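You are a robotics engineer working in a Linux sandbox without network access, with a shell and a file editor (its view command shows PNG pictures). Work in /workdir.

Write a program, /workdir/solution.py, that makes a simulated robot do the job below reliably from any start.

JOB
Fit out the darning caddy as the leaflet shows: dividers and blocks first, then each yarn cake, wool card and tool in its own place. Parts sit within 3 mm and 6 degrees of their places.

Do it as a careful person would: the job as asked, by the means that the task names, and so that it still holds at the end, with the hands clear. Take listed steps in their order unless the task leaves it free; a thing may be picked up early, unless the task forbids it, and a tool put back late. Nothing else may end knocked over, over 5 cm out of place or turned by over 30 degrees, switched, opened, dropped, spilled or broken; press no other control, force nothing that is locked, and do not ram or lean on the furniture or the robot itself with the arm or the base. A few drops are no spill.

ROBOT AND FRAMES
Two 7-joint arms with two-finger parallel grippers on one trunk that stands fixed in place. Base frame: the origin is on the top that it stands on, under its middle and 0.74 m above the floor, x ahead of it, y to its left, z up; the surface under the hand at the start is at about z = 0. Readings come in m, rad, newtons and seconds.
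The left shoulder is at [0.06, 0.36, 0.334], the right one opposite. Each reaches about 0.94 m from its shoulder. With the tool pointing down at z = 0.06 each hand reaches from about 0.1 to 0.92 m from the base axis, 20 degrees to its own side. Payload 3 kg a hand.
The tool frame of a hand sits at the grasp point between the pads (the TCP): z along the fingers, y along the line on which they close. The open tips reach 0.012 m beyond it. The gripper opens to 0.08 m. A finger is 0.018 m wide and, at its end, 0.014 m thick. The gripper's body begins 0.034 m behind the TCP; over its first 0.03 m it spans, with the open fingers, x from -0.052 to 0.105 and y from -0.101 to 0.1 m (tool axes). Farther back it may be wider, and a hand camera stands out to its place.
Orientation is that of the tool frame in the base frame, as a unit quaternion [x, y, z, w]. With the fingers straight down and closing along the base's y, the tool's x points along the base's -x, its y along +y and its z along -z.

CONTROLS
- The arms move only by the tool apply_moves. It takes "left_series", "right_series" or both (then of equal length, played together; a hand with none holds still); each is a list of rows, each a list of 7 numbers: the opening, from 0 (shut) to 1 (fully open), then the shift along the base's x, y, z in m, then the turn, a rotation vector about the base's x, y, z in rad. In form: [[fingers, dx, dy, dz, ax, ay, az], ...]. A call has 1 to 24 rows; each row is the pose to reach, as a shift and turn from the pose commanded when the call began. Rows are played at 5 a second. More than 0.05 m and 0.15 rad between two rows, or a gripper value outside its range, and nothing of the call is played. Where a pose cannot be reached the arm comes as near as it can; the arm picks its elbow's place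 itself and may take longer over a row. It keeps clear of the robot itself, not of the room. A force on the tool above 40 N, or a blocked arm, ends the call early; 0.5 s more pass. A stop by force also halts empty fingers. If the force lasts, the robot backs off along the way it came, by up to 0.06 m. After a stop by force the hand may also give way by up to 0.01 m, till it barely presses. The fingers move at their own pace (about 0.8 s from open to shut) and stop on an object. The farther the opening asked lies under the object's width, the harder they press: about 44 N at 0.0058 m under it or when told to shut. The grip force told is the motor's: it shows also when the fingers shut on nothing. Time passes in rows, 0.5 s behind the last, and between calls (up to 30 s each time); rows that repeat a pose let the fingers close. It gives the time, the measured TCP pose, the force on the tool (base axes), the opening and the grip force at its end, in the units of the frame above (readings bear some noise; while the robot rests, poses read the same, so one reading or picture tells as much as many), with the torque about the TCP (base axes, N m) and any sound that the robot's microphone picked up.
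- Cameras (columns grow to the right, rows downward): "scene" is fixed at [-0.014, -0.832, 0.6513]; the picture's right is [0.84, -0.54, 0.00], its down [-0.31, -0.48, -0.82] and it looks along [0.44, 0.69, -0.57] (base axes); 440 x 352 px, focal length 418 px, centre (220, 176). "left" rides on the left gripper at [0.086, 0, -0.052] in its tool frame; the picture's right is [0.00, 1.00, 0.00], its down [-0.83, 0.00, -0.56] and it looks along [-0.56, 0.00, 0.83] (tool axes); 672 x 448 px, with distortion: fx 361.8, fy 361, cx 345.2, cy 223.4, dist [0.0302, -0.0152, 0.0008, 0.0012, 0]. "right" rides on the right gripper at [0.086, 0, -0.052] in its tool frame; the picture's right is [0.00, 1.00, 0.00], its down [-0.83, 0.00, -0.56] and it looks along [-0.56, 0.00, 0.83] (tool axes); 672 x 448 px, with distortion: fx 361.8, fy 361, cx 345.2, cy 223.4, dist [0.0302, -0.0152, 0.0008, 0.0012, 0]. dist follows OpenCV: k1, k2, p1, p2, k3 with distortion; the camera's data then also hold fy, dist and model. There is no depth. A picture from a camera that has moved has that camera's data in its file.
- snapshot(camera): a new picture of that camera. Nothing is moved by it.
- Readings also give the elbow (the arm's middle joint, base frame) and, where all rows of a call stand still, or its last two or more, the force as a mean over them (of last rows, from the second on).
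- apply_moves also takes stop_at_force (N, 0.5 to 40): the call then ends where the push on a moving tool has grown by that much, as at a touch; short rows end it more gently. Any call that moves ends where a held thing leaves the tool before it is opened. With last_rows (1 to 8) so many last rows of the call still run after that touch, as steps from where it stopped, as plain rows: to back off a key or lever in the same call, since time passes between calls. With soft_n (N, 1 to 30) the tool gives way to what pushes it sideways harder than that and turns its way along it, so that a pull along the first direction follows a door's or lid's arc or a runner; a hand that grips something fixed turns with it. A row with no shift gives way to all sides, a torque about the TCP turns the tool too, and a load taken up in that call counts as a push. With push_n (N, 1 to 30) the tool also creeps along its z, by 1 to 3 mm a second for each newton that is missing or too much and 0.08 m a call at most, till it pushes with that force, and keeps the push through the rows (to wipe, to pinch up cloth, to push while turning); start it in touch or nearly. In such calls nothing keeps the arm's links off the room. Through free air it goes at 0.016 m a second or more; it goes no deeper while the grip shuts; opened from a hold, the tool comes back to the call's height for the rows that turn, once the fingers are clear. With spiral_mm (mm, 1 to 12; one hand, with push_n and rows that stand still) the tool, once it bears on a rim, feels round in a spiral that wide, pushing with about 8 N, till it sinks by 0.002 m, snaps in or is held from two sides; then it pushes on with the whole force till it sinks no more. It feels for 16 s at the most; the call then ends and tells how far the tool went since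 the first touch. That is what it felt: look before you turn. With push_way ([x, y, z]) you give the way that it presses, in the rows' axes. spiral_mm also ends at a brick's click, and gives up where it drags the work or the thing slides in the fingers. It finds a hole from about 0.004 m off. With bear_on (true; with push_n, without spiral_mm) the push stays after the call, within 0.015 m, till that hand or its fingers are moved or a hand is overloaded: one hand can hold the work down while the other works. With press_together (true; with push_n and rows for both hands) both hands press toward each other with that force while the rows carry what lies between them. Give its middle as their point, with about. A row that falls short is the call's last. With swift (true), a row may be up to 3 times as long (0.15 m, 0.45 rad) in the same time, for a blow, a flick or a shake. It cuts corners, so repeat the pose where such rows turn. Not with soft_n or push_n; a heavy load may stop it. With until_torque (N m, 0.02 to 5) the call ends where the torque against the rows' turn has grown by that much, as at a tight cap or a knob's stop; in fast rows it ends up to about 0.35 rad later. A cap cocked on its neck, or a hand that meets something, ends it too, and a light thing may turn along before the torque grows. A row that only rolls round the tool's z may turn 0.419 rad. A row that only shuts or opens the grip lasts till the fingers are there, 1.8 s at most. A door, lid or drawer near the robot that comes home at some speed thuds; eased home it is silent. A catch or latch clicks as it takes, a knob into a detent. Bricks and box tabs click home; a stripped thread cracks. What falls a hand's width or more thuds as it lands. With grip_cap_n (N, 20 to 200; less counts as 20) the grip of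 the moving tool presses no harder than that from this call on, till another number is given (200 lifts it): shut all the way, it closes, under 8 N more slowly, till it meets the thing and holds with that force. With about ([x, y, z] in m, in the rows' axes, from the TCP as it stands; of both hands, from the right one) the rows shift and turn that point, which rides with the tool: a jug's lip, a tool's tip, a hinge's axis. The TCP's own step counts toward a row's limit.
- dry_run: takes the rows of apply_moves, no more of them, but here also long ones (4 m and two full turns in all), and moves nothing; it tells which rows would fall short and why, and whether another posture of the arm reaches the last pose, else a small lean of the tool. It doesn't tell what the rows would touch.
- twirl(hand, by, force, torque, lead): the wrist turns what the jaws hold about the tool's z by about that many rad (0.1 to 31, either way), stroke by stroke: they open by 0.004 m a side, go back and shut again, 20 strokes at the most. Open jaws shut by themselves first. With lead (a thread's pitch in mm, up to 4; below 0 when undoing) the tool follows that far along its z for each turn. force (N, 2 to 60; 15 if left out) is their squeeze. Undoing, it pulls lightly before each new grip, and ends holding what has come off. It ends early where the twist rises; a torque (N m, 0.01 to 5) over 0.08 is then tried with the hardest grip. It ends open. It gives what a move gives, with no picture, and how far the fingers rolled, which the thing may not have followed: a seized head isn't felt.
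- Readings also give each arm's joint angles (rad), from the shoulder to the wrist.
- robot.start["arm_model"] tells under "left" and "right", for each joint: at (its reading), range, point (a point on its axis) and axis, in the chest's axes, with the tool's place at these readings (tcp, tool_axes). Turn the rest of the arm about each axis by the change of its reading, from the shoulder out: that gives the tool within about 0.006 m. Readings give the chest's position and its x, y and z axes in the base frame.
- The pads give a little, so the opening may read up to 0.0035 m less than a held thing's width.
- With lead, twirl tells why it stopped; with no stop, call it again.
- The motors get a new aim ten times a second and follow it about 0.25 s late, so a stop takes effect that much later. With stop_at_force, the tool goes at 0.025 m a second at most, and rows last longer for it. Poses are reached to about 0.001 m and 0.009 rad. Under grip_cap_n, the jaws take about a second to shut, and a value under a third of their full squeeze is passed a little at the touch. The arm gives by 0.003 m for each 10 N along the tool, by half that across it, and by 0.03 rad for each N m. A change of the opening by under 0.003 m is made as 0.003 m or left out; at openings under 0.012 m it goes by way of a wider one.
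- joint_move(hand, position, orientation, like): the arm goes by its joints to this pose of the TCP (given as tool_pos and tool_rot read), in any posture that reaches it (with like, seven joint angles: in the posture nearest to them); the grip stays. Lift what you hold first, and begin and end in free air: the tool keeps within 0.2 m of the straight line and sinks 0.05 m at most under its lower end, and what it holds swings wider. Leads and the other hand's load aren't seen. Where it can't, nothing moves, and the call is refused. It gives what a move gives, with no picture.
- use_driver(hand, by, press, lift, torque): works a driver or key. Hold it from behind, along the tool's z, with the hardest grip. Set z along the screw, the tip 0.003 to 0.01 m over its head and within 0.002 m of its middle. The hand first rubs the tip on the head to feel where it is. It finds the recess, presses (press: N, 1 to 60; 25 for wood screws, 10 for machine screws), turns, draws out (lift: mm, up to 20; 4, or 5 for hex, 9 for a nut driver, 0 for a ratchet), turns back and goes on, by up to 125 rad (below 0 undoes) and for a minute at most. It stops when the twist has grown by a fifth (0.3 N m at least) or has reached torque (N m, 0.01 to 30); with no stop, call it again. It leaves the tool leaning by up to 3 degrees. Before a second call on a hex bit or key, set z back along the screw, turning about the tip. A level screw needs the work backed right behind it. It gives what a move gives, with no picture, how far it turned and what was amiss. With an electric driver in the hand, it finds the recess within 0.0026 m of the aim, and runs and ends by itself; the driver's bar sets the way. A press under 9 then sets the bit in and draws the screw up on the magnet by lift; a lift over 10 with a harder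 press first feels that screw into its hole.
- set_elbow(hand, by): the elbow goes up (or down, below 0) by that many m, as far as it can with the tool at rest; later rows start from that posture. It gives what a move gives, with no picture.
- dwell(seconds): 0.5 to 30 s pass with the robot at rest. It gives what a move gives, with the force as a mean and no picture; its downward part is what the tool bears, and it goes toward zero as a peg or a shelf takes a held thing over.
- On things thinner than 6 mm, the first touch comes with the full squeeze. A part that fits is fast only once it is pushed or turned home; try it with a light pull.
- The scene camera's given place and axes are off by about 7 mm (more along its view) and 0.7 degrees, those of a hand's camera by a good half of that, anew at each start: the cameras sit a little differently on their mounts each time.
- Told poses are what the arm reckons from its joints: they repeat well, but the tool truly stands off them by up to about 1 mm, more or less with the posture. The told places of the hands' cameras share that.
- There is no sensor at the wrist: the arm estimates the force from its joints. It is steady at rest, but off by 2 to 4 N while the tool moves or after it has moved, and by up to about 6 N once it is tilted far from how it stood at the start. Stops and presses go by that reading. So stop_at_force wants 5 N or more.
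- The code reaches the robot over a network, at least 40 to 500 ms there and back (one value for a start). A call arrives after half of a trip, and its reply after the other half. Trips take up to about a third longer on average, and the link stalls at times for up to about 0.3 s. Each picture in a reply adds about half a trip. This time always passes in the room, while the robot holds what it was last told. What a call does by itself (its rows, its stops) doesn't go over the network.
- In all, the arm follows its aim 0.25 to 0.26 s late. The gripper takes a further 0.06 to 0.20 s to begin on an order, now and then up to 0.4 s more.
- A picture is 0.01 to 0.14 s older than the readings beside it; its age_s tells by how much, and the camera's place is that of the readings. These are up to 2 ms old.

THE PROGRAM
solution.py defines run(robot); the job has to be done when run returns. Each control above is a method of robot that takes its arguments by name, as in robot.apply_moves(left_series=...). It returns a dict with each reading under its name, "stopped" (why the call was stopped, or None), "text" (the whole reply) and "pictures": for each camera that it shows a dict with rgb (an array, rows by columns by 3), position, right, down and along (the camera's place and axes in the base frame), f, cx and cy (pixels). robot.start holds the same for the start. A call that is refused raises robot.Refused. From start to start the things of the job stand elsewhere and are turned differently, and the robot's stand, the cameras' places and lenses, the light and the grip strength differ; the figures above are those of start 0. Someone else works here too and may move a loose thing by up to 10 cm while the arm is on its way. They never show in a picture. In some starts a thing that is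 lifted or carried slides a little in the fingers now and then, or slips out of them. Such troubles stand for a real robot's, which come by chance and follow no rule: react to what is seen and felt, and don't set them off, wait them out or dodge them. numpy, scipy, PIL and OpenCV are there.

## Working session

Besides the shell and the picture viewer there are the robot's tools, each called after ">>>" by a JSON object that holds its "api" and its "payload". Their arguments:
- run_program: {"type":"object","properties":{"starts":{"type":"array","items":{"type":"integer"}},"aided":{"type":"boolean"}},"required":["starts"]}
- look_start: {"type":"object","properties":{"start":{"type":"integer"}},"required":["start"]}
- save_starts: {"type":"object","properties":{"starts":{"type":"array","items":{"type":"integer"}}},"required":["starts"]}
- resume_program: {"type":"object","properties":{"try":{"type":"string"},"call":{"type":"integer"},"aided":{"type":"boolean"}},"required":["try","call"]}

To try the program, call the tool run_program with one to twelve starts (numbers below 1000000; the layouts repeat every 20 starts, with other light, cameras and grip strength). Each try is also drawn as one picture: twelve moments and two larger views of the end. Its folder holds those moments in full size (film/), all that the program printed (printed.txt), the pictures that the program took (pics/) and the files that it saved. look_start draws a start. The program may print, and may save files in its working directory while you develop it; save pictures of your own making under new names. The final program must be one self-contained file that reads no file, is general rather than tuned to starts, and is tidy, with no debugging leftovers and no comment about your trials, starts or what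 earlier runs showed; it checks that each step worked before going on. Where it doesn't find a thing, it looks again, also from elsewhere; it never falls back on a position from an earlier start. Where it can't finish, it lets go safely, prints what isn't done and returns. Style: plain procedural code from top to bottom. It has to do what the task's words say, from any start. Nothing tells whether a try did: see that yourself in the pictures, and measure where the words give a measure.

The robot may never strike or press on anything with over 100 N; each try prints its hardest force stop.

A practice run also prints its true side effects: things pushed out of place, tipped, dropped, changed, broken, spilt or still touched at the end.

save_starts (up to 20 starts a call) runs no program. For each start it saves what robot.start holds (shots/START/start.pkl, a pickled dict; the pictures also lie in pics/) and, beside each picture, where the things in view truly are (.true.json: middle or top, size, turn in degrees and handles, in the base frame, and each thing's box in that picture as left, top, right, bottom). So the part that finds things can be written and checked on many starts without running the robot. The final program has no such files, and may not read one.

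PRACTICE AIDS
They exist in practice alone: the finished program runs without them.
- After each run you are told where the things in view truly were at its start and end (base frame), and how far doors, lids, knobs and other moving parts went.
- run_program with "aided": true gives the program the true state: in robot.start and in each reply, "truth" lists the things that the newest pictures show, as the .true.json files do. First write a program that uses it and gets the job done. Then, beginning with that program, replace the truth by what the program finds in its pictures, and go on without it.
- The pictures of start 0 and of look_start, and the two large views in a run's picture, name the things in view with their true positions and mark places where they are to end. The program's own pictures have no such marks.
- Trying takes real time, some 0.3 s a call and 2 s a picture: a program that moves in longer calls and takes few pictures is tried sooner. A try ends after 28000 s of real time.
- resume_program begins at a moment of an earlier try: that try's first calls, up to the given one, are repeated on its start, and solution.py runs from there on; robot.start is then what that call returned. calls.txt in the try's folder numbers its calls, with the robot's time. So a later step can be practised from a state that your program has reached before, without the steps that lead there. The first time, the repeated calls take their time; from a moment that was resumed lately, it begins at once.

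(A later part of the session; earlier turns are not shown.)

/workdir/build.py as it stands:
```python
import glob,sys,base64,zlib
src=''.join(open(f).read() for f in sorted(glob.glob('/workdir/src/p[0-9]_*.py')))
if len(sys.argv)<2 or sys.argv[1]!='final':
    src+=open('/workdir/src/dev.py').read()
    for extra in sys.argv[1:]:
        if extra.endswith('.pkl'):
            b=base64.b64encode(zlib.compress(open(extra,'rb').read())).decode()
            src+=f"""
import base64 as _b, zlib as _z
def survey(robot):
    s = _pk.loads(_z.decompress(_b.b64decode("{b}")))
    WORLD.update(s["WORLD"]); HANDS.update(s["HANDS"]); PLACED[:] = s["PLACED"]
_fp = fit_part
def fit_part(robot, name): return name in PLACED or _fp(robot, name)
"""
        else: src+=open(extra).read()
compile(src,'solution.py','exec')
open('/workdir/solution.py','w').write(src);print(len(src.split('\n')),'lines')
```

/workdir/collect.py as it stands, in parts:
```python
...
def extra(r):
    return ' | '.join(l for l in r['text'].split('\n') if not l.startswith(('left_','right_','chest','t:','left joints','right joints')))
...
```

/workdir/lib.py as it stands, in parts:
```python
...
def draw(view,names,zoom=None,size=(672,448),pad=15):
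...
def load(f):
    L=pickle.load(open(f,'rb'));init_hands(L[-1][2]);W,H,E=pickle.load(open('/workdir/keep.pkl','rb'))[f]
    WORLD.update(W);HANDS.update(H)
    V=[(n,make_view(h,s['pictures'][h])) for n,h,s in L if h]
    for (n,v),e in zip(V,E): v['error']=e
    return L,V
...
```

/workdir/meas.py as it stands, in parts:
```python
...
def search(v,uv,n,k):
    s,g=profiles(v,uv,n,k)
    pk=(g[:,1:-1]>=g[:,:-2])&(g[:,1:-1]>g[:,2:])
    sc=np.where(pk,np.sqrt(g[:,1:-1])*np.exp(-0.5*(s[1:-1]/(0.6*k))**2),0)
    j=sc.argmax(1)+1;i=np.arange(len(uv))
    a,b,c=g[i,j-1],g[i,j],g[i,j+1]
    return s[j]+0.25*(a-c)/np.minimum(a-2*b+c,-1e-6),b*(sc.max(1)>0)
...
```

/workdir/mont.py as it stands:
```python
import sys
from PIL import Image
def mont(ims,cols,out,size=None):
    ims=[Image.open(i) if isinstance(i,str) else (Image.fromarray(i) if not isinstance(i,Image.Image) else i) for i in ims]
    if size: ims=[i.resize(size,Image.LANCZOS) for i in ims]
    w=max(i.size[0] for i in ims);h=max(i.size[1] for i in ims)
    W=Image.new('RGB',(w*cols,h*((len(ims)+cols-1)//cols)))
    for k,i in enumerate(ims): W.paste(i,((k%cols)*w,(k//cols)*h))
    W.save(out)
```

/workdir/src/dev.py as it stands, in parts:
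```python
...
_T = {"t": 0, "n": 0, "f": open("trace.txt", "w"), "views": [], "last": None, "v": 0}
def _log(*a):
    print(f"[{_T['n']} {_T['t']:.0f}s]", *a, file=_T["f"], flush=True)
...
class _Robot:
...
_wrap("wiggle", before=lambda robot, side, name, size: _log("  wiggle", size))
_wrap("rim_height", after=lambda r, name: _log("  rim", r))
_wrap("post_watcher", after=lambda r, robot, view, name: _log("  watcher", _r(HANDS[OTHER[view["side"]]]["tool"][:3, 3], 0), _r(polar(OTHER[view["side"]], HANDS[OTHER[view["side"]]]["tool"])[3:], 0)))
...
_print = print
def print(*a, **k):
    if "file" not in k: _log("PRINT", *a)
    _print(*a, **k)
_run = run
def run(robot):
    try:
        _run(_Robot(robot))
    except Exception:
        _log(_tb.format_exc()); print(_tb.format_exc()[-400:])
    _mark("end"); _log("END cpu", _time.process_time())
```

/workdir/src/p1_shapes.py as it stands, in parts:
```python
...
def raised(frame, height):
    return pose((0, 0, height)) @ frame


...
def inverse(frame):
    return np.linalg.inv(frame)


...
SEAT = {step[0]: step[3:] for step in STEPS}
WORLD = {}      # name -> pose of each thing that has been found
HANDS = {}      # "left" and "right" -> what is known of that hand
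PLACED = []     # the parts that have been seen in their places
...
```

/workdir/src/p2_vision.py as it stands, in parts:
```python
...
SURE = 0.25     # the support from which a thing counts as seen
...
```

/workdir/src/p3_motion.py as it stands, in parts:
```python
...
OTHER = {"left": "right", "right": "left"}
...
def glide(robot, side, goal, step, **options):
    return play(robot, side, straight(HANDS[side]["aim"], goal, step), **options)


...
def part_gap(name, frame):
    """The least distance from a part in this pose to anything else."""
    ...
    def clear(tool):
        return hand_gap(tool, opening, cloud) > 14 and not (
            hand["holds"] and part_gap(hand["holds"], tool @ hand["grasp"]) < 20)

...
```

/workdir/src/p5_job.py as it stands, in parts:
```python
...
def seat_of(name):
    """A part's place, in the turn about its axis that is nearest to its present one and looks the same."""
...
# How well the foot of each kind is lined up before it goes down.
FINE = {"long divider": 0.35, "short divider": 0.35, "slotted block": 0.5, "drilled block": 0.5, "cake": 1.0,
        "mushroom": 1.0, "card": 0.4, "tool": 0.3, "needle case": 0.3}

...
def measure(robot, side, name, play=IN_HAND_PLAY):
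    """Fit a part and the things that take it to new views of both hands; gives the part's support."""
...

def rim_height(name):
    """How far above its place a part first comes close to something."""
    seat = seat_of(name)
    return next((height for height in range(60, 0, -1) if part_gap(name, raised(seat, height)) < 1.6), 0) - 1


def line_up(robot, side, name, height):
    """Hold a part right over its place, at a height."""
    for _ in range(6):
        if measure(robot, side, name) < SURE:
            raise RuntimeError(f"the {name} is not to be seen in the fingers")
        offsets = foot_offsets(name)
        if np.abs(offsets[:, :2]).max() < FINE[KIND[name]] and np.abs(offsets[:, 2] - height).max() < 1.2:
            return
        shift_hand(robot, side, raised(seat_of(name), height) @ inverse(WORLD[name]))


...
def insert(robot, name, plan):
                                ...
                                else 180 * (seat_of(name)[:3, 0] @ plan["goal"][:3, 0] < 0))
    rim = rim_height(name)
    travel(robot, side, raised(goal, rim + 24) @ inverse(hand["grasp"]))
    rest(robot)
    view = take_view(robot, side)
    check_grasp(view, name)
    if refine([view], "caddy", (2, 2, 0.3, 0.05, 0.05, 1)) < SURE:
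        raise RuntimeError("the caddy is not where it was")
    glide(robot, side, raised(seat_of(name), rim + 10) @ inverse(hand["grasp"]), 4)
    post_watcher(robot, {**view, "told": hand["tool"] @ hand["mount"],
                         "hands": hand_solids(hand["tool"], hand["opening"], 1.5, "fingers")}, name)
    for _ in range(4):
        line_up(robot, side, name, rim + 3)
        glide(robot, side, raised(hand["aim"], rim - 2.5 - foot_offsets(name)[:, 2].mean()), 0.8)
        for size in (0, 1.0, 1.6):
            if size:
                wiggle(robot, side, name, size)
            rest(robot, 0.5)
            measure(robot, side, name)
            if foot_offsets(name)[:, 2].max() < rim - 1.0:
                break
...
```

```bash
cd /workdir; grep -n "PART\|DONE" runs/012_start4/trace.txt | cut -c1-80; sed -n '/PART slotted/,$p' runs/012_start4/trace.txt | head -52 | cut -c1-175
```

```text
26:[57 98s] PART long divider
43:[112 182s] DONE long divider cpu 31
44:[112 182s] PART left short divider
63:[172 257s] DONE left short divider cpu 37
64:[172 257s] PART right short divider
79:[216 316s] DONE right short divider cpu 41
80:[216 316s] PART slotted block
94:[256 373s] DONE slotted block cpu 45
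95:[256 373s] PART drilled block
113:[315 449s] DONE drilled block cpu 50
114:[315 449s] PART teal cake
[216 316s] PART slotted block
[219 325s] PLAN slotted block [500.6 70.4 8.7 yaw -0.0 tilt 0.2] left cost 0.8 open 80.0 rel 72.0 drop 0 final True grip [0.0, 0.0, 44.0] pitch 0 take [527.0, -33.0, 53.0, -12
[222 328s]   still slotted block True [500.9 70.4 8.7 yaw -0.0 tilt 0.2] v68 s=0.91
[226 336s]   took op 58.1
[226 336s]   rim 49
[229 340s]   grasp v69 s=0.81 moved [-0.4, 0.6, 0.5] [0.1, 0.0, 0.1] op=58.1
[231 342s]   reply dry_run right hand would fall short: row 23, 24 (row 23: the arm would meet the other arm; short by 0.013 m and 1.326 rad; another posture of the arm reache
[235 351s]   watcher [455.0, -52.0, 252.0] [52.0, -0.0, -25.0]
[237 351s]   meas v70 s=0.82 dx=-0.10 dy=[0.69, 0.55] z=[59.1, 58.9] tilt=0.1 F=[0.5, -0.4, 0.4] lag=[-0.0, 0.4, -0.3] op=58.1 cad=[355.7, 19.8, 8.0],-0.02 gr=[-0.7, 0.1, 44.2
[241 355s]   meas v72 s=0.86 dx=0.23 dy=[-0.47, -0.02] z=[52.7, 52.6] tilt=0.1 F=[-1.0, -0.6, 0.3] lag=[0.4, 0.2, 0.5] op=58.1 cad=[355.6, 19.6, 8.0],-0.02 gr=[-0.3, 0.5, 44.3
[245 358s]   meas v74 s=0.87 dx=0.40 dy=[-0.57, -0.12] z=[46.6, 46.5] tilt=0.1 F=[-0.6, -1.0, 0.3] lag=[0.6, 0.1, 0.5] op=58.1 cad=[355.8, 19.7, 7.9],-0.01 gr=[-0.5, 0.4, 44.3
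[247 365s]   reply apply_moves stopped in row 2 (left hand): the force on the tool changed by as much as was asked; the commanded pose now lies on the row's line, as far along
[250 366s]   meas v76 s=0.81 dx=-0.07 dy=[-0.43, -0.55] z=[0.5, -0.0] tilt=0.3 F=[1.1, 0.5, 2.7] lag=[0.0, 0.0, 0.0] op=58.1 cad=[355.8, 19.7, 8.0],0.04 gr=[-0.6, 0.0, 44.2]
[256 373s]   meas v78 s=0.88 dx=0.00 dy=[-0.57, -0.54] z=[0.5, 0.1] tilt=0.2 F=[-1.4, -1.7, 0.8] lag=[-0.2, 0.5, 0.1] op=72.2 cad=[355.7, 19.9, 7.9],-0.03
[256 373s] DONE slotted block cpu 45
[256 373s] PART drilled block
[259 381s] PLAN drilled block [471.6 -7.6 8.8 yaw -89.3 tilt 0.1] right cost 1.6 open 80.0 rel 72.0 drop 0 final True grip [0.0, 0.0, 44.0] pitch 0 take [542.0, 41.0, 53.0, -8
[263 388s]   still drilled block True [473.1 -7.7 9.0 yaw -89.5 tilt 0.1] v80 s=0.94
[267 395s]   took op 58.2
[267 395s]   rim 48
[270 401s]   grasp v81 s=0.83 moved [2.1, -0.2, 0.3] [0.0, -0.3, -0.0] op=58.2
[272 403s]   reply dry_run left hand would fall short: row 23, 24 (row 23: the arm would meet the other arm; short by 0.011 m and 1.222 rad; another posture of the arm reaches
[276 412s]   watcher [455.0, 93.0, 252.0] [-56.0, 0.0, -25.0]
[278 412s]   meas v82 s=0.85 dx=0.69 dy=[0.54, 0.34] z=[57.8, 57.9] tilt=0.4 F=[-1.8, -1.8, 1.9] lag=[0.2, -0.4, 0.2] op=58.2 cad=[356.4, 20.2, 9.2],-0.06 gr=[-0.2, 1.7, 44.2]
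[282 415s]   meas v84 s=0.86 dx=0.04 dy=[0.58, 0.92] z=[51.7, 51.6] tilt=0.2 F=[-0.8, -0.1, 1.2] lag=[0.1, 0.2, 1.0] op=58.2 cad=[356.1, 20.0, 9.3],0.02 gr=[-0.1, 1.9, 44.3]
[286 419s]   meas v86 s=0.86 dx=0.23 dy=[-0.26, -0.51] z=[50.7, 50.7] tilt=0.4 F=[-0.5, -0.1, -1.9] lag=[-0.1, -0.2, 0.6] op=58.2 cad=[356.3, 20.1, 9.3],0.04 gr=[-0.4, 1.8, 44
[290 422s]   meas v88 s=0.85 dx=-0.44 dy=[0.09, 0.25] z=[51.3, 51.0] tilt=0.2 F=[-0.9, 1.9, -0.8] lag=[-0.4, -0.2, 0.6] op=58.2 cad=[356.2, 20.2, 9.3],0.05 gr=[-0.2, 1.7, 44.3
[294 426s]   meas v90 s=0.86 dx=0.29 dy=[0.53, 0.21] z=[50.6, 51.0] tilt=0.6 F=[0.3, -0.1, -0.2] lag=[-0.3, -0.3, 0.5] op=58.2 cad=[356.1, 20.2, 9.1],0.04 gr=[-0.2, 1.7, 44.4]
[298 429s]   meas v92 s=0.84 dx=0.88 dy=[-0.01, 0.31] z=[51.7, 51.6] tilt=0.3 F=[-1.9, -1.1, -0.4] lag=[0.2, 0.0, 1.0] op=58.2 cad=[356.1, 20.3, 9.3],0.01 gr=[-0.4, 1.8, 44.2]
[304 436s]   meas v94 s=0.85 dx=-0.69 dy=[0.46, 0.2] z=[46.0, 45.6] tilt=0.2 F=[1.1, 0.1, 0.0] lag=[-0.3, 0.1, 0.9] op=58.2 cad=[356.3, 20.3, 9.2],0.03 gr=[-0.5, 1.7, 44.2]
[306 442s]   reply apply_moves stopped in row 1 (right hand): the force on the tool changed by as much as was asked; the commanded pose now lies on the row's line, as far alon
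[309 443s]   meas v96 s=0.84 dx=-0.83 dy=[0.26, -0.08] z=[0.6, 0.2] tilt=0.2 F=[-2.4, -0.5, 0.2] lag=[0.0, 0.0, 0.0] op=58.2 cad=[356.3, 20.2, 9.3],0.02 gr=[-0.4, 1.7, 44.1]
[315 449s]   meas v98 s=0.90 dx=-0.67 dy=[0.6, 0.26] z=[0.1, 0.3] tilt=0.5 F=[-0.5, -0.2, -0.6] lag=[0.3, -0.7, -0.4] op=72.3 cad=[356.4, 20.2, 9.2],0.04
[315 449s] DONE drilled block cpu 50
[315 449s] PART teal cake
[318 469s] PLAN teal cake [418.5 453.8 9.0 yaw 176.3 tilt 0.0] left cost 1.1 open 73.0 rel 63.0 drop 0 final True grip [0.0, 0.0, 44.5] pitch 0 take [371.0, 15.0, 53.0, -26.0,
[321 474s]   still teal cake True [418.4 455.7 8.5 yaw 175.1 tilt 0.2] v100 s=0.60
[325 482s]   took op 47.7
[325 482s]   rim 0
[329 490s]   grasp v101 s=0.57 moved [-3.9, 0.4, 1.5] [0.2, -1.1, 0.2] op=47.7
[334 499s]   watcher [386.0, -167.0, 228.0] [14.0, -0.0, -25.0]
[336 499s]   meas v102 s=0.49 dx=0.80 dy=[-0.51, -0.51] z=[10.6, 10.6] tilt=0.3 F=[0.2, 1.5, 2.1] lag=[-0.8, 0.4, -0.2] op=47.7 cad=[354.8, 19.7, 8.3],0.05 gr=[1.9, -1.3, 45.1
[340 502s]   meas v104 s=0.42 dx=0.24 dy=[1.17, 1.16] z=[2.4, 2.7] tilt=1.0 F=[0.3, -0.4, 2.5] lag=[-1.1, 0.8, -0.5] op=47.7 cad=[355.1, 19.8, 8.3],0.08 gr=[1.7, -1.0, 45.5]
[344 506s]   meas v106 s=0.47 dx=0.23 dy=[-0.44, -0.44] z=[3.4, 3.5] tilt=0.3 F=[-1.1, -1.2, 1.7] lag=[-0.2, 0.9, -0.2] op=47.7 cad=[355.2, 19.7, 8.2],0.07 gr=[1.9, -0.9, 45.4
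[348 510s]   meas v108 s=0.45 dx=-0.28 dy=[-0.6, -0.6] z=[-0.4, -0.3] tilt=0.5 F=[-1.4, -0.3, 6.1] lag=[-0.2, 0.2, 2.1] op=47.7 cad=[355.1, 19.6, 8.2],0.06 gr=[2.0, -0.9, 45.5
[348 510s]   wiggle 1.0
[352 516s]   meas v110 s=0.44 dx=-0.70 dy=[-0.44, -0.44] z=[-0.6, -0.4] tilt=0.6 F=[-0.1, -0.8, 6.3] lag=[-0.2, -0.1, 2.0] op=47.7 cad=[355.1, 19.6, 8.2],0.05 gr=[2.0, -1.1, 4
[352 516s]   wiggle 1.6
[356 523s]   meas v112 s=0.41 dx=-0.24 dy=[0.17, 0.16] z=[-0.7, -0.5] tilt=1.3 F=[-1.2, -0.2, 5.2] lag=[-0.2, 0.6, 1.7] op=47.7 cad=[355.0, 19.6, 8.2],0.06 gr=[2.0, -0.9, 45.4
[359 524s]   meas v114 s=0.47 dx=-0.29 dy=[0.21, 0.21] z=[5.2, 5.4] tilt=1.0 F=[1.2, -0.7, -1.3] lag=[-0.6, 0.6, -0.4] op=47.7 cad=[355.0, 19.6, 8.2],0.06 gr=[2.0, -0.9, 45.3]
[363 528s]   meas v116 s=0.43 dx=0.43 dy=[-0.4, -0.41] z=[3.0, 3.2] tilt=0.5 F=[0.6, 0.5, 3.4] lag=[-0.1, 0.4, -0.5] op=47.7 cad=[355.0, 19.6, 8.1],0.08 gr=[1.8, -0.8, 45.4]
[367 532s]   meas v118 s=0.38 dx=-0.21 dy=[-0.23, -0.23] z=[-0.4, -0.2] tilt=0.6 F=[-0.1, 0.4, 8.8] lag=[-0.2, -0.1, 1.8] op=47.7 cad=[355.0, 19.8, 8.1],0.06 gr=[1.7, -1.0, 45
```

```bash
cd /workdir; cat > tr.py <<'EOF'
import sys,re
"""short digest of traces"""
for run in sys.argv[1:]:
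    L=open(f'runs/{run}/trace.txt').read().split('\n'); print('==',run)
    cur=None
    def flush():
        if cur: print(cur['head'],'|',' '.join(cur['ev']))
    for l in L:
        m=re.match(r'\[(\d+) (\d+)s\] +(.*)',l)
        if not m: 
            if l.strip() and not l.startswith(' '): print(l[:150])
            continue
        n,t,s=m.groups()
        if s.startswith('PART'): flush(); cur={'head':f'{n} {s[5:]}','ev':[]}
        elif cur is None:
            if s.startswith('find') and ('False' in s or float(re.search(r'\] ([\d.]+) v',s).group(1))<0.36): print('  ',s[:90])
            if s.startswith(('PRINT','reply')): print('  ',s[:150])
        elif s.startswith('PLAN'):
            g=re.search(r'tilt ([\d.]+)\] (\w+) cost ([\d.]+).*drop (\d+) final (\w+).*pitch (\d+)',s).groups(); cur['ev'].append(f"{g[1][0].upper()} c{g[2]}"+(f" p{g[5]}" if g[5]!='0' else '')+(f" d{g[3]}" if g[3]!='0' else '')+(f" tilt{g[0]}" if float(g[0])>6 else '')+('' if g[4]=='True' else ' REGRASP'))
        elif s.startswith('meas'):
            g=re.search(r's=([\d.]+) dx=([-\d.]+) dy=\[([-\d.]+), ([-\d.]+)\] z=\[([-\d.]+), ([-\d.]+)\]',s).groups(); v=list(map(float,g))
            cur['ev'].append(f"{(v[4]+v[5])/2:.0f}/{max(abs(v[1]),abs(v[2]),abs(v[3])):.1f}"+(f"(s{v[0]})" if v[0]<0.36 else ''))
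        elif s.startswith('wiggle'): cur['ev'].append('W')
        elif s.startswith('grasp'):
            g=re.search(r's=([\d.]+) moved (\[.*?\]) (\[.*?\])',s).groups(); a,b=eval(g[1]),eval(g[2])
            if max(map(abs,a))>2.5 or max(map(abs,b))>3 or float(g[0])<0.36: cur['ev'].append(f"G{a}{b}s{g[0]}".replace(' ',''))
        elif s.startswith('still'):
            if 'False' in s or float(s.split('s=')[-1])<0.36: cur['ev'].append('STILL?'+s.split('s=')[-1])
        elif s.startswith('find'): cur['ev'].append('<'+s[5:80].split(' v ')[0]+'>')
        elif s.startswith('PRINT'): cur['ev'].append(f'\n   !{n} '+s[6:].split(': ')[-1]+'\n  ')
        elif s.startswith('reply') and 'dry_run' not in s and 'as much as was asked' not in s: cur['ev'].append(f'\n   [{n} '+s[18:170]+']\n  ')
        elif s.startswith(('END','NOTE')): cur['ev'].append(f'{n} {t}s {s[:100]}')
    flush()
EOF
python3 tr.py 012_start4 012_start2 | cut -c1-260 | grep -v "^   *[0-9-]*/\|does not go" | head -50
```

```text
== 012_start4
57 long divider | L c1.8 38/1.4 34/0.8 33/0.8 33/0.6 33/0.4 33/0.5 28/0.7 1/0.7 0/0.5
112 left short divider | R c3.4 40/0.5 33/0.4 34/0.5 33/0.6 32/0.4 33/0.6 28/0.4 -0/0.6 0/0.7
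172 right short divider | R c3.5 p20 40/1.4 33/0.6 34/0.1 27/0.6 0/0.3 0/0.5
216 slotted block | L c0.8 59/0.7 53/0.5 47/0.6 0/0.6 0/0.6
256 drilled block | R c1.6 58/0.7 52/0.9 51/0.5 51/0.4 51/0.5 52/0.9 46/0.7 0/0.8 0/0.7
315 teal cake | L c1.1 G[-3.9,0.4,1.5][0.2,-1.1,0.2]s0.57 11/0.8 3/1.2 3/0.4 -0/0.6 W -0/0.7 W -1/0.2 5/0.3 3/0.4 -0/0.2 W -0/0.4 W -0/0.1 5/0.8 4/0.6 -0/0.4 W -0/0.3 W -0/0.5 5/0.5 3/0.0 -0/0.7 W -0/0.5 W -0/0.4 
   G[-1.8,0.6,0.9][1.7,-8.9,-0.0]s0.58 10/1.5 3/0.2 -0/0.9 W -0/0.6 W -0/0.5 5/0.7 4/0.3 -0/0.7 W -0/0.6 W -0/0.6 5/0.4 3/0.2 -0/0.4 W -0/1.0 W -0/0.7 5/0.6 4/1.1 3/0.2 -0/0.9 W -0/0.6 W -0/0.5 
   G[-2.2,0.6,4.1][1.7,-9.9,0.2]s0.64 10/0.9 2/0.3 -0/0.4 W -0/0.3 W -1/0.2 5/0.4 3/0.4 -1/0.2 W -0/0.2 W -1/0.8 5/0.8 4/0.9 -0/0.6 W -0/0.8 W -0/0.7 4/0.7 4/0.8 -0/0.5 W -0/0.6 W -1/0.5 
   G[-0.7,1.3,3.9][1.5,-12.6,0.4]s0.58 <teal cake True [417.4 456.5 9.0 yaw 87.9 tilt 0.0] 0.87> L c1.6 p10 G[-0.1,1.1,1.0][-0.3,-3.8,-0.2]s0.54 10/0.4 3/0.4 0/0.1 W 0/0.6 W -1/0.3 5/0.7 3/0.3 -1/0.4 W -1/0.1 W -1/0.1 5/0.3 3/0.2 -1/0.3 W -1/1.1 W -1/0.4 5/0.7
   <teal cake True [416.1 457.6 9.0 yaw -176.8 tilt 0.0] 0.87> L c1.6 p10 10/1.0 3/0.2 -1/0.6 W -1/0.3 W -1/0.7 6/0.7 3/0.7 -1/0.7 W -1/0.5 W -1/0.6 6/0.1 3/0.7 -1/1.1 W -1/1.1 W -0/0.8 5/0.2 3/0.0 -1/0.4 W -1/0.3 W -1/0.3 
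   G[-1.4,1.5,1.7][0.4,-4.0,-0.6]s0.51 
   !1206 teal cake, red cake, yellow cake, mushroom, green card, pink card, blue card, latch hook, crochet hook, loom pick, needle case.
   1206 1742s END cpu 172.818893677
== 012_start2
58 long divider | R c1.8 41/1.1 33/0.8 33/0.7 33/0.3 28/0.3 -0/0.4 0/0.2
106 left short divider | R c3.0 G[3.0,-1.8,-3.9][0.5,-1.1,0.1]s0.82 36/0.7 33/0.4 33/0.9 33/0.6 34/0.1 33/0.9 28/0.4 0/0.7 0/0.5
163 right short divider | R c1.8 39/0.4 33/0.9 33/0.5 33/0.5 33/0.1 28/0.6 0/0.2 0/0.4
214 slotted block | L c1.2 59/0.4 52/0.6 52/0.3 46/0.5 0/0.3 0/0.1
258 drilled block | R c1.4 59/0.8 52/0.5 52/0.6 52/0.3 46/0.3 0/0.4 0/0.3
306 teal cake | L c1.0 G[-0.3,0.5,0.6][-0.0,-3.3,0.1]s0.63 11/1.5 3/0.2 -1/1.3 W -1/1.6 W -1/1.3 5/0.8 3/0.2 -0/0.8 W -1/0.9 W -1/1.0 5/1.4 3/0.6 -0/0.2 W -1/0.3 W -1/1.0 6/0.5 3/0.1 -1/1.0 W -1/1.5 W -1/1.2 
   G[0.6,0.6,0.8][0.4,-8.8,-0.6]s0.70 11/1.3 3/0.3 -1/0.4 W -1/0.8 W -1/1.2 5/0.8 4/0.1 -1/0.4 W -1/0.7 W -1/1.0 5/0.9 4/0.6 -1/0.8 W -1/1.1 -1/0.5 -1/0.6
487 red cake | L c1.4 10/0.6 3/1.0 -0/0.7 W -1/0.7 W -1/1.4 -1/0.6 -1/0.7
538 yellow cake | L c0.8 12/0.8 2/0.7 -0/0.8 W -0/1.2 W -0/1.4 5/0.3 4/0.8 0/1.4 W -0/1.9 W -0/2.2 5/0.9 3/0.3 -0/1.2 W -0/1.5 W -0/1.5 6/0.8 3/0.4 0/1.4 W -0/1.6 W -0/1.7 
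   G[1.8,0.6,4.2][-0.4,-8.1,-0.2]s0.75 11/1.7 3/0.6 -1/0.9 W -1/1.0 W -1/1.0 5/0.6 3/0.5 -1/0.4 W -0/0.6 W -1/0.7 6/0.5 3/0.5 -1/1.2 W -1/1.0 W -1/0.7 5/0.0 3/0.1 -1/0.6 W -1/1.4 W -1/0.9 
   G[1.1,0.4,4.2][-0.3,-7.8,0.3]s0.77 11/1.9 3/0.8 -1/0.9 W -1/1.1 W -1/1.2 6/0.3 3/0.3 -1/1.0 W -0/1.1 W -1/0.9 5/0.6 4/0.5 -0/0.7 W -1/0.8 W -1/0.6 5/0.1 3/0.2 -1/0.7 W -1/1.1 W -1/0.7 
   G[1.0,-0.0,8.0][-0.9,-10.9,-0.3]s0.68 <yellow cake True [481.3 309.2 9.0 yaw -178.5 tilt 0.0] 0.91> L c1.0 8/0.5 2/1.6 4/1.2 3/0.7 0/1.4 W -0/1.8 W -0/1.6 6/1.0 3/0.9 -0/1.4 W -0/1.5 W -0/1.1 5/1.4 3/0.8 0/1.3 W -0/1.1 W -0/1.1 6/1.0 3/0.2 -0/1.1 W -0/1.8 W
   G[0.9,0.3,11.2][-0.6,-10.9,0.4]s0.79 11/1.6 4/1.0 3/0.8 -0/0.5 W -1/0.6 W -0/0.7 6/0.6 3/0.2 -0/0.4 W -1/1.1 W -1/0.9 5/0.8 4/0.5 -1/0.1 W -1/1.0 W -1/1.2 5/0.4 4/0.9 -1/1.4 W -1/1.5 W -1/1.2 
   G[0.4,0.2,10.7][-0.6,-14.0,0.2]s0.69 <yellow cake True [479.3 312.6 9.0 yaw 178.3 tilt 0.0] 0.91> L c0.9 8/0.5 3/0.6 -1/1.9 W -1/2.2 W -1/2.4 5/0.2 3/1.0 2/0.3 -1/0.8 W -1/1.8 W -1/1.7 6/0.5 3/0.4 -0/1.2 W -0/2.3 W -0/1.4 6/0.9 3/0.3 -0/1.1 W -0/0.8 W -0/0.
   G[1.8,0.2,1.0][-0.8,-3.2,0.6]s0.57 7/0.1 3/0.1 0/0.3 W -0/1.3 W 0/0.6 6/0.4 3/0.7 -0/0.6 W -0/1.2 W -0/1.3 5/1.2 4/0.8 0/0.6 W -1/1.3 W -1/0.9 5/0.8 3/0.2 -0/0.1 W -1/0.8 W -0/0.8 
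   G[1.3,-0.1,3.9][-0.8,-8.7,0.4]s0.70 
   !1421 yellow cake, mushroom, green card, pink card, blue card, latch hook, crochet hook, loom pick, needle case.
   1421 2184s END cpu 239.498909095
```

```bash
cd /workdir; cat > ed.py <<'EOF'
p1,p2,p3,p4,p5=['/workdir/src/'+n for n in('p1_shapes.py','p2_vision.py','p3_motion.py','p4_survey.py','p5_job.py')]
dev='/workdir/src/dev.py'
def sub(f,a,b):
    s=open(f).read(); assert s.count(a)==1,(f,a,s.count(a)); open(f,'w').write(s.replace(a,b))
def refn(f,name,new):
    """replace a top-level function"""
    import re
    s=open(f).read(); i=s.index(f'def {name}('); m=re.search(r'\n\n\n(?=\S)',s[i:]); j=i+m.start()+1 if m else len(s)
    open(f,'w').write(s[:i]+new.strip('\n')+'\n'+s[j:])
EOF
python3 - <<'EOF'
from ed import *
refn(p5,'rim_height','''
def rim_height(name):
    """How far above its place a part comes to the narrow part of its way in."""
    seat = seat_of(name)
    narrow = max(1.6, part_gap(name, raised(seat, 8)) + 0.6)
    return next(height for height in range(60, 7, -1) if part_gap(name, raised(seat, height)) < narrow) - 1
''')
sub(p5,'''FINE = {"long divider": 0.35, "short divider": 0.35, "slotted block": 0.5, "drilled block": 0.5, "cake": 1.0,
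        "mushroom": 1.0, "card": 0.4, "tool": 0.3, "needle case": 0.3}''','''FINE = {"long divider": 0.6, "short divider": 0.6, "slotted block": 0.8, "drilled block": 0.8, "cake": 1.0,
        "mushroom": 1.0, "card": 0.6, "tool": 0.45, "needle case": 0.45}''')
sub(p5,'''    glide(robot, side, raised(seat_of(name), rim + 10) @ inverse(hand["grasp"]), 4)
    post_watcher''','''    glide(robot, side, raised(seat_of(name), rim + 5) @ inverse(hand["grasp"]), 3)
    post_watcher''')
sub(p5,'''    for _ in range(6):
        if measure(robot, side, name) < SURE:''','''    for _ in range(4):
        if measure(robot, side, name) < SURE:''')
sub(p5,'''np.abs(offsets[:, 2] - height).max() < 1.2:''','''np.ptp(offsets[:, 2]) < 1.5 and offsets[0, 2] < height + 4:''')
sub(dev,'''    if "file" not in k: _log("PRINT", *a)
''','''    if "file" not in k:
        _log("PRINT", *a)
        if str(a[0]).startswith("Trouble"):
            key = a[0].split(":")[0]; _T[key] = _T.get(key, 0) + 1
            if _T[key] >= _T.get("limit", 4): raise KeyError("too many troubles")
''')
sub(dev,'print(_tb.format_exc()[-400:])','_print(_tb.format_exc()[-300:])')
EOF
echo '_T["limit"]=2' > lim2.py
python3 build.py runs/012_start4/state_315.pkl lim2.py
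```

```text
1678 lines
```

>>> {"api": "resume_program", "payload": {"try": "012_start4", "call": 315}}

```text
start 4: the program ran to its end; ended at 449 s after 0 calls; force stops 0; side effects: none; picture: runs/013_start4/film.png
truly, at the start (base frame, m): long divider middle [0.378, 0.31, 0.039], turned -90.0 degrees; short divider middle [0.34, 0.31, 0.038], turned -90.0 degrees; short divider middle [0.302, 0.31, 0.038], turned -90.0 degrees; yarn cake middle [0.509, 0.271, 0.033], turned -16.0 degrees; yarn cake middle [0.418, 0.454, 0.033], turned -9.0 degrees; yarn cake middle [0.492, -0.087, 0.033], turned -153.0 degrees; slotted block middle [0.5, 0.07, 0.031], turned -90.0 degrees; drilled block middle [0.471, -0.008, 0.031], turned -179.0 degrees; small darning mushroom middle [0.345, -0.412, 0.051], turned 167.0 degrees; darning wool card middle [0.473, -0.301, 0.044], turned -90.0 degrees; darning wool card middle [0.473, -0.169, 0.044], turned -90.0 degrees; darning wool card middle [0.473, -0.235, 0.044], turned -90.0 degrees; short loom pick middle [0.345, -0.286, 0.058], turned -90.0 degrees; short crochet hook middle [0.345, -0.154, 0.058], turned -90.0 degrees; latch hook middle [0.345, -0.242, 0.058], turned -90.0 degrees; needle case middle [0.345, -0.198, 0.05], turned -90.0 degrees
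truly, at the end (base frame, m): long divider middle [0.355, 0.02, 0.043], turned -90.0 degrees; short divider middle [0.354, -0.01, 0.042], turned 180.0 degrees; short divider middle [0.355, 0.05, 0.042], turned 180.0 degrees; yarn cake middle [0.492, -0.087, 0.033], turned -153.0 degrees; slotted block middle [0.323, 0.08, 0.039], turned -90.0 degrees; drilled block middle [0.322, -0.04, 0.039], turned -90.0 degrees; small darning mushroom middle [0.345, -0.412, 0.051], turned 167.0 degrees; darning wool card middle [0.473, -0.301, 0.044], turned -90.0 degrees; darning wool card middle [0.473, -0.169, 0.044], turned -90.0 degrees; darning wool card middle [0.473, -0.235, 0.044], turned -90.0 degrees; short loom pick middle [0.345, -0.286, 0.058], turned -90.0 degrees; short crochet hook middle [0.345, -0.154, 0.058], turned -90.0 degrees; latch hook middle [0.345, -0.242, 0.058], turned -90.0 degrees; needle case middle [0.345, -0.198, 0.05], turned -90.0 degrees; darning caddy middle [0.355, 0.02, 0.028], turned -90.0 degrees; black project board middle [0.385, 0.02, 0.005], turned -90.0 degrees
  File "solution.py", line 1666, in run
    _run(_Robot(robot))
    ~~~~^^^^^^^^^^^^^^^
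  File "solution.py", line 1584, in run
    mount=inverse(hand["tool"]) @ told_camera(robot.start["pictures"][side]))
                                              ~~~~~~~~~~~~~~~~~~~~~~~^^^^^^
KeyError: 'right'
```

```bash
cd /workdir; python3 - <<'EOF'
from ed import *
sub('build.py','''_fp = fit_part
''','''_RI = _Robot.__init__
def _init(s, r):
    _RI(s, r); s.start = dict(r.dwell(seconds=0.5)); s.start["pictures"] = dict.fromkeys(OTHER, dict(position=[0,0,0], right=[1,0,0], down=[0,1,0], along=[0,0,1]))
    _T["n"] = {int(extra.split('_')[-1][:-4])+1}
_Robot.__init__ = _init
_fp = fit_part
''')
EOF
python3 build.py runs/012_start4/state_315.pkl lim2.py
```

```text
1683 lines
```

>>> {"api": "resume_program", "payload": {"try": "012_start4", "call": 315}}

```text
start 4: the program ran to its end; ended at 994 s after 328 calls; force stops 0; side effects: none; picture: runs/014_start4/film.png
truly, at the start (base frame, m): long divider middle [0.378, 0.31, 0.039], turned -90.0 degrees; short divider middle [0.34, 0.31, 0.038], turned -90.0 degrees; short divider middle [0.302, 0.31, 0.038], turned -90.0 degrees; yarn cake middle [0.509, 0.271, 0.033], turned -16.0 degrees; yarn cake middle [0.418, 0.454, 0.033], turned -9.0 degrees; yarn cake middle [0.492, -0.087, 0.033], turned -153.0 degrees; slotted block middle [0.5, 0.07, 0.031], turned -90.0 degrees; drilled block middle [0.471, -0.008, 0.031], turned -179.0 degrees; small darning mushroom middle [0.345, -0.412, 0.051], turned 167.0 degrees; darning wool card middle [0.473, -0.301, 0.044], turned -90.0 degrees; darning wool card middle [0.473, -0.169, 0.044], turned -90.0 degrees; darning wool card middle [0.473, -0.235, 0.044], turned -90.0 degrees; short loom pick middle [0.345, -0.286, 0.058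], turned -90.0 degrees; short crochet hook middle [0.345, -0.154, 0.058], turned -90.0 degrees; latch hook middle [0.345, -0.242, 0.058], turned -90.0 degrees; needle case middle [0.345, -0.198, 0.05], turned -90.0 degrees
truly, at the end (base frame, m): long divider middle [0.355, 0.02, 0.043], turned -90.0 degrees; short divider middle [0.355, -0.01, 0.042], turned 180.0 degrees; short divider middle [0.355, 0.05, 0.042], turned 180.0 degrees; yarn cake middle [0.388, 0.082, 0.041], turned -99.0 degrees; yarn cake middle [0.387, 0.02, 0.041], turned -122.0 degrees; yarn cake middle [0.387, -0.039, 0.041], turned -86.0 degrees; slotted block middle [0.323, 0.081, 0.039], turned -90.0 degrees; drilled block middle [0.322, -0.04, 0.039], turned -90.0 degrees; small darning mushroom middle [0.322, 0.02, 0.059], turned -72.0 degrees; darning wool card middle [0.302, 0.08, 0.072], turned -90.0 degrees; darning wool card middle [0.324, 0.081, 0.072], turned -90.0 degrees; darning wool card middle [0.341, 0.081, 0.072], turned -90.0 degrees; short loom pick middle [0.345, -0.286, 0.058], turned -90.0 degrees; short crochet hook middle [0.345, -0.154, 0.058], turned -90.0 degrees; latch hook middle [0.345, -0.242, 0.058], turned -90.0 degrees; needle case middle [0.345, -0.198, 0.05], turned -90.0 degrees
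Trouble with the blue card: neither hand can take the blue card as it lies.
ble with the {name}: {error}.")
    ~~~~~^^^^^^^^^^^^^^^^^^^^^^^^^^^^^^^^^^^^^^
  File "solution.py", line 1661, in print
    if _T[key] >= _T.get("limit", 4): raise KeyError("too many troubles")
                                      ^^^^^^^^^^^^^^^^^^^^^^^^^^^^^^^^^^^
KeyError: 'too many troubles'
```

```bash
cd /workdir; python3 tr.py $(ls runs | tail -1) | cut -c1-300
```

```text
== 014_start4
316 teal cake | L c1.1 G[-3.5,-0.0,1.6][0.2,-1.4,-0.2]s0.55 33/1.7 29/0.4 20/0.3 -0/1.1 -1/0.3
355 red cake | R c0.9 <caddy False  > 33/2.4 28/0.3 23/0.3 -2/1.0(s0.19) -1/0.4
393 yellow cake | L c0.9 31/0.5 22/0.8 1/1.0 -1/1.2
427 mushroom | R c1.4 p20 27/0.8 18/1.1(s0.3) 2/3.1(s0.27) W 2/2.3(s0.24) W 1/1.1(s0.24) 1/1.1
477 green card | R c0.4 <first stand True [476.6 -234.4 8.4 yaw -0.0 tilt 0.1] 0.92> <latch hook True [342.5 -239.5 12.8 yaw 0.7 tilt 0.4] 0.28> G[1.8,-0.3,-4.0][-0.1,-0.4,0.1]s0.69 22/1.2 23/0.5 18/0.4 2/2.0 W 1/3.6 0/1.1
521 pink card | R c4.0 d11 <first stand True [590.6 -134.9 9.1 yaw -0.1 tilt 0.0] 0.35> 25/0.6 17/0.5 11/0.6 -0/0.8
RuntimeError: the blue card is not to be found
During handling of the above exception, another exception occurred:
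Traceback (most recent call last):
KeyError: 'too many troubles'
549 blue card | R c3.9 d11 <latch hook True [339.6 -233.6 13.0 yaw -0.2 tilt 0.4] 0.40> G[4.2,-0.2,-1.6][-0.3,-0.8,-0.3]s0.70 25/0.6 18/3.5 12/4.5 -0/2.1 
   !578 neither hand can take the blue card as it lies.
   <latch hook True [346.4 -241.8 12.9 yaw -0.1 tilt 0.2] 0.67> <blue card False  > <blue card False  > <blue card False  > <blue card False  > <blue card False  > <blue card False  > 
   !643 the blue card is not to be found.
   643 994s END cpu 90.027254307
```

```bash
cd /workdir; sed -n '/PART mushroom/,/PRINT/p' runs/014_start4/trace.txt | grep -v "reply\|find" | cut -c1-200 | sed 's/ lag=.*op=/ op=/; s/ cad=[^g]*/ /'
cat >> lib.py <<'EOF'
def stream(run):
    f=open(f'/workdir/runs/{run}/views.pkl','rb');V={};M=[]
    while True:
        try: o=pickle.load(f)
        except Exception: break
        if 'jpg' in o: V[o['id']]=o
        else: M.append(o)
    return V,M
def setstate(s):
    WORLD.clear();WORLD.update(s['WORLD']);HANDS.clear();HANDS.update({k:dict(v) for k,v in s['HANDS'].items()});PLACED[:]=s['PLACED']
def unpack(o,err=None):
    return {**o,'rgb':cv2.imdecode(o['jpg'],1).astype(np.float32),'colours':{},'error':np.eye(4) if err is None else err}
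def at_mark(V,M,vid):
    m=next(m for m in M if m['ids'] and vid in m['ids']);setstate(m)
    return m,[unpack(V[i],m['errors'].get(i)) for i in m['ids']]
EOF
cat > sv.py <<'EOF'
from lib import *
run=sys.argv[1];V,M=stream(run);out=[]
for a in sys.argv[2:]:
    m,vs=at_mark(V,M,int(a));name=m['tag'].split(' ',1)[1]
    out+=[draw(v,[name,SEAT[name][0]],[name],size=(420,300),pad=40) for v in vs]
mont(out,4,'v/a.png',(420,300))
EOF
```

```text
[427 660s] PART mushroom
[430 669s] PLAN mushroom [346.0 -412.8 9.0 yaw -0.2 tilt 0.0] right cost 1.4 open 43.0 rel 33.0 drop 0 final True grip [0.0, 0.0, 72.0] pitch 20 take [291.0, -10.0, 81.0, -35.0, -0.0, 20.0] leave [462
[434 677s]   still mushroom True [346.8 -412.6 9.1 yaw -0.0 tilt 0.0] v34 s=0.57
[438 684s]   took op 18.599999999999998
[438 684s]   rim 21
[442 692s]   grasp v35 s=0.55 moved [2.0, 0.2, 0.4] [-0.3, -0.1, -0.2] op=18.6
[449 704s]   watcher [484.0, 114.0, 237.0] [-75.0, 0.0, -25.0]
[451 704s]   meas v36 s=0.49 dx=-0.35 dy=[0.77, 0.76] z=[26.6, 26.8] tilt=0.3 F=[0.9, -1.1, 1.2] op=18.6 gr=[2.3, -0.4, 71.1]
[455 709s]   meas v38 s=0.30 dx=-0.15 dy=[1.09, 1.09] z=[18.3, 18.5] tilt=0.4 F=[-1.9, -1.6, 1.2] op=18.6 gr=[2.7, -0.6, 70.9]
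[459 713s]   meas v40 s=0.27 dx=0.37 dy=[3.15, 3.14] z=[2.0, 2.8] tilt=2.1 F=[-0.9, -0.3, 6.6] op=18.7 gr=[2.6, -0.7, 70.2]
[460 715s]   wiggle 1.0
[465 722s]   meas v42 s=0.24 dx=0.34 dy=[2.27, 2.26] z=[1.5, 2.0] tilt=1.7 F=[-2.5, -2.3, 14.5] op=18.6 gr=[2.5, -0.6, 70.4]
[466 724s]   wiggle 1.6
[471 731s]   meas v44 s=0.24 dx=1.12 dy=[0.83, 0.83] z=[0.8, 1.2] tilt=0.7 F=[-1.9, -1.4, 13.9] op=18.6 gr=[2.8, -0.0, 69.4]
[477 738s]   meas v46 s=0.45 dx=1.06 dy=[0.64, 0.64] z=[0.7, 1.0] tilt=0.6 F=[-1.9, -1.2, 0.0] op=32.5 
[477 738s] DONE mushroom cpu 68
[477 738s] PART green card
[480 746s] PLAN green card [475.1 -234.8 12.6 yaw 90.4 tilt 2.2] right cost 0.4 open 27.0 rel 17.0 drop 0 final True grip [0.0, 0.0, 65.0] pitch 0 take [431.0, 17.0, 78.0, 29.0, 0.0, 0.0] leave [523.0
[483 750s]   still green card True [476.2 -234.9 13.2 yaw 89.8 tilt 2.7] v48 s=0.48
[487 758s]   took op 2.2
[487 758s]   rim 20
[490 764s]   grasp v49 s=0.69 moved [1.8, -0.3, -4.0] [-0.1, -0.4, 0.1] op=2.2
[495 774s]   watcher [389.0, 260.0, 261.0] [-43.0, 0.0, -25.0]
[497 774s]   meas v50 s=0.67 dx=1.20 dy=[-0.49, -0.58] z=[21.9, 22.1] tilt=0.2 F=[-1.6, -0.8, 1.0] op=2.2 gr=[0.6, 0.7, 64.2]
[501 778s]   meas v52 s=0.64 dx=0.48 dy=[0.37, 0.3] z=[22.9, 22.9] tilt=0.2 F=[1.0, -1.4, 1.6] op=2.2 gr=[0.1, 0.8, 64.3]
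[505 782s]   meas v54 s=0.62 dx=0.26 dy=[0.37, 0.27] z=[17.8, 18.0] tilt=0.2 F=[-1.2, -0.6, 2.8] op=2.2 gr=[0.3, 0.8, 64.1]
[509 786s]   meas v56 s=0.52 dx=2.03 dy=[-0.15, -0.27] z=[2.0, 2.3] tilt=0.9 F=[-0.6, -2.8, 7.7] op=2.2 gr=[-1.1, 1.0, 63.1]
[510 788s]   wiggle 1.0
[515 795s]   meas v58 s=0.51 dx=3.62 dy=[-0.66, -0.43] z=[0.3, 0.9] tilt=1.2 F=[-1.3, -1.8, 11.1] op=2.2 gr=[-2.2, 1.0, 64.7]
[521 802s]   meas v60 s=0.66 dx=-0.12 dy=[-0.98, 1.05] z=[0.7, 0.3] tilt=0.7 F=[-0.4, -2.7, -2.2] op=17.3 
[521 802s] DONE green card cpu 74
[521 802s] PART pink card
[522 802s] PLAN pink card [474.5 -170.0 12.8 yaw 90.2 tilt 1.8] right cost 4.0 open 27.0 rel 17.0 drop 11 final True grip [0.0, 0.0, 65.0] pitch 0 take [455.0, 25.0, 78.0, 20.0, 0.0, 0.0] leave [514.0
[525 808s]   still pink card True [475.0 -169.6 12.8 yaw 90.1 tilt 3.0] v62 s=0.40
[529 815s]   took op 2.1
[529 815s]   rim 20
[532 821s]   grasp v63 s=0.66 moved [1.1, -0.3, -1.4] [0.1, -0.5, -0.9] op=2.1
[533 823s]   watcher [389.0, 260.0, 261.0] [-43.0, 0.0, -25.0]
[535 823s]   meas v64 s=0.59 dx=-0.58 dy=[-0.01, -0.02] z=[25.0, 24.8] tilt=0.4 F=[-1.1, 0.6, 2.0] op=2.1 gr=[0.4, 0.2, 63.9]
[539 828s]   meas v66 s=0.57 dx=-0.51 dy=[0.15, 0.35] z=[17.6, 17.1] tilt=0.7 F=[-0.6, -0.3, 0.7] op=2.1 gr=[0.0, 0.0, 64.6]
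[543 831s]   meas v68 s=0.52 dx=0.58 dy=[-0.04, 0.23] z=[10.9, 10.6] tilt=0.5 F=[-0.6, -0.6, 0.7] op=2.1 gr=[-0.8, 0.1, 65.5]
[549 838s]   meas v70 s=0.43 dx=0.18 dy=[0.75, 0.44] z=[-0.6, -0.1] tilt=1.9 F=[-3.2, -0.4, -3.4] op=17.1 
[549 838s] DONE pink card cpu 79
[549 838s] PART blue card
[550 838s] PLAN blue card [475.0 -300.7 12.8 yaw 90.0 tilt 2.1] right cost 3.9 open 27.0 rel 17.0 drop 11 final True grip [0.0, 0.0, 65.0] pitch 0 take [417.0, 8.0, 78.0, 37.0, 0.0, 0.0] leave [504.0,
[553 844s]   still blue card True [476.9 -300.9 13.0 yaw 88.2 tilt 6.2] v72 s=0.68
[557 852s]   took op 2.1
[557 852s]   rim 20
[561 859s]   grasp v73 s=0.70 moved [4.2, -0.2, -1.6] [-0.3, -0.8, -0.3] op=1.8
[562 862s]   watcher [389.0, 260.0, 261.0] [-43.0, 0.0, -25.0]
[564 862s]   meas v74 s=0.41 dx=-0.42 dy=[-0.57, 0.09] z=[24.6, 25.5] tilt=1.1 F=[0.3, -1.4, 3.1] op=1.8 gr=[4.9, 0.3, 64.0]
[568 867s]   meas v76 s=0.36 dx=-3.53 dy=[-0.34, 0.62] z=[18.2, 18.4] tilt=0.5 F=[-1.1, -3.3, 2.9] op=1.8 gr=[5.6, 0.3, 62.7]
[572 870s]   meas v78 s=0.38 dx=-4.45 dy=[-0.36, 0.55] z=[13.1, 11.5] tilt=2.4 F=[0.6, -4.1, 3.0] op=1.8 gr=[3.9, 0.3, 63.2]
[578 877s]   meas v80 s=0.48 dx=-0.41 dy=[1.5, 2.07] z=[-0.3, 0.0] tilt=2.1 F=[0.7, -0.9, -2.7] op=16.6 
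[578 877s] PRINT Trouble with the blue card: neither hand can take the blue card as it lies.
```

```bash
cd /workdir; python3 sv.py 014_start4 38 40 54 58 74 76 78 80
```

```text
(no output)
```

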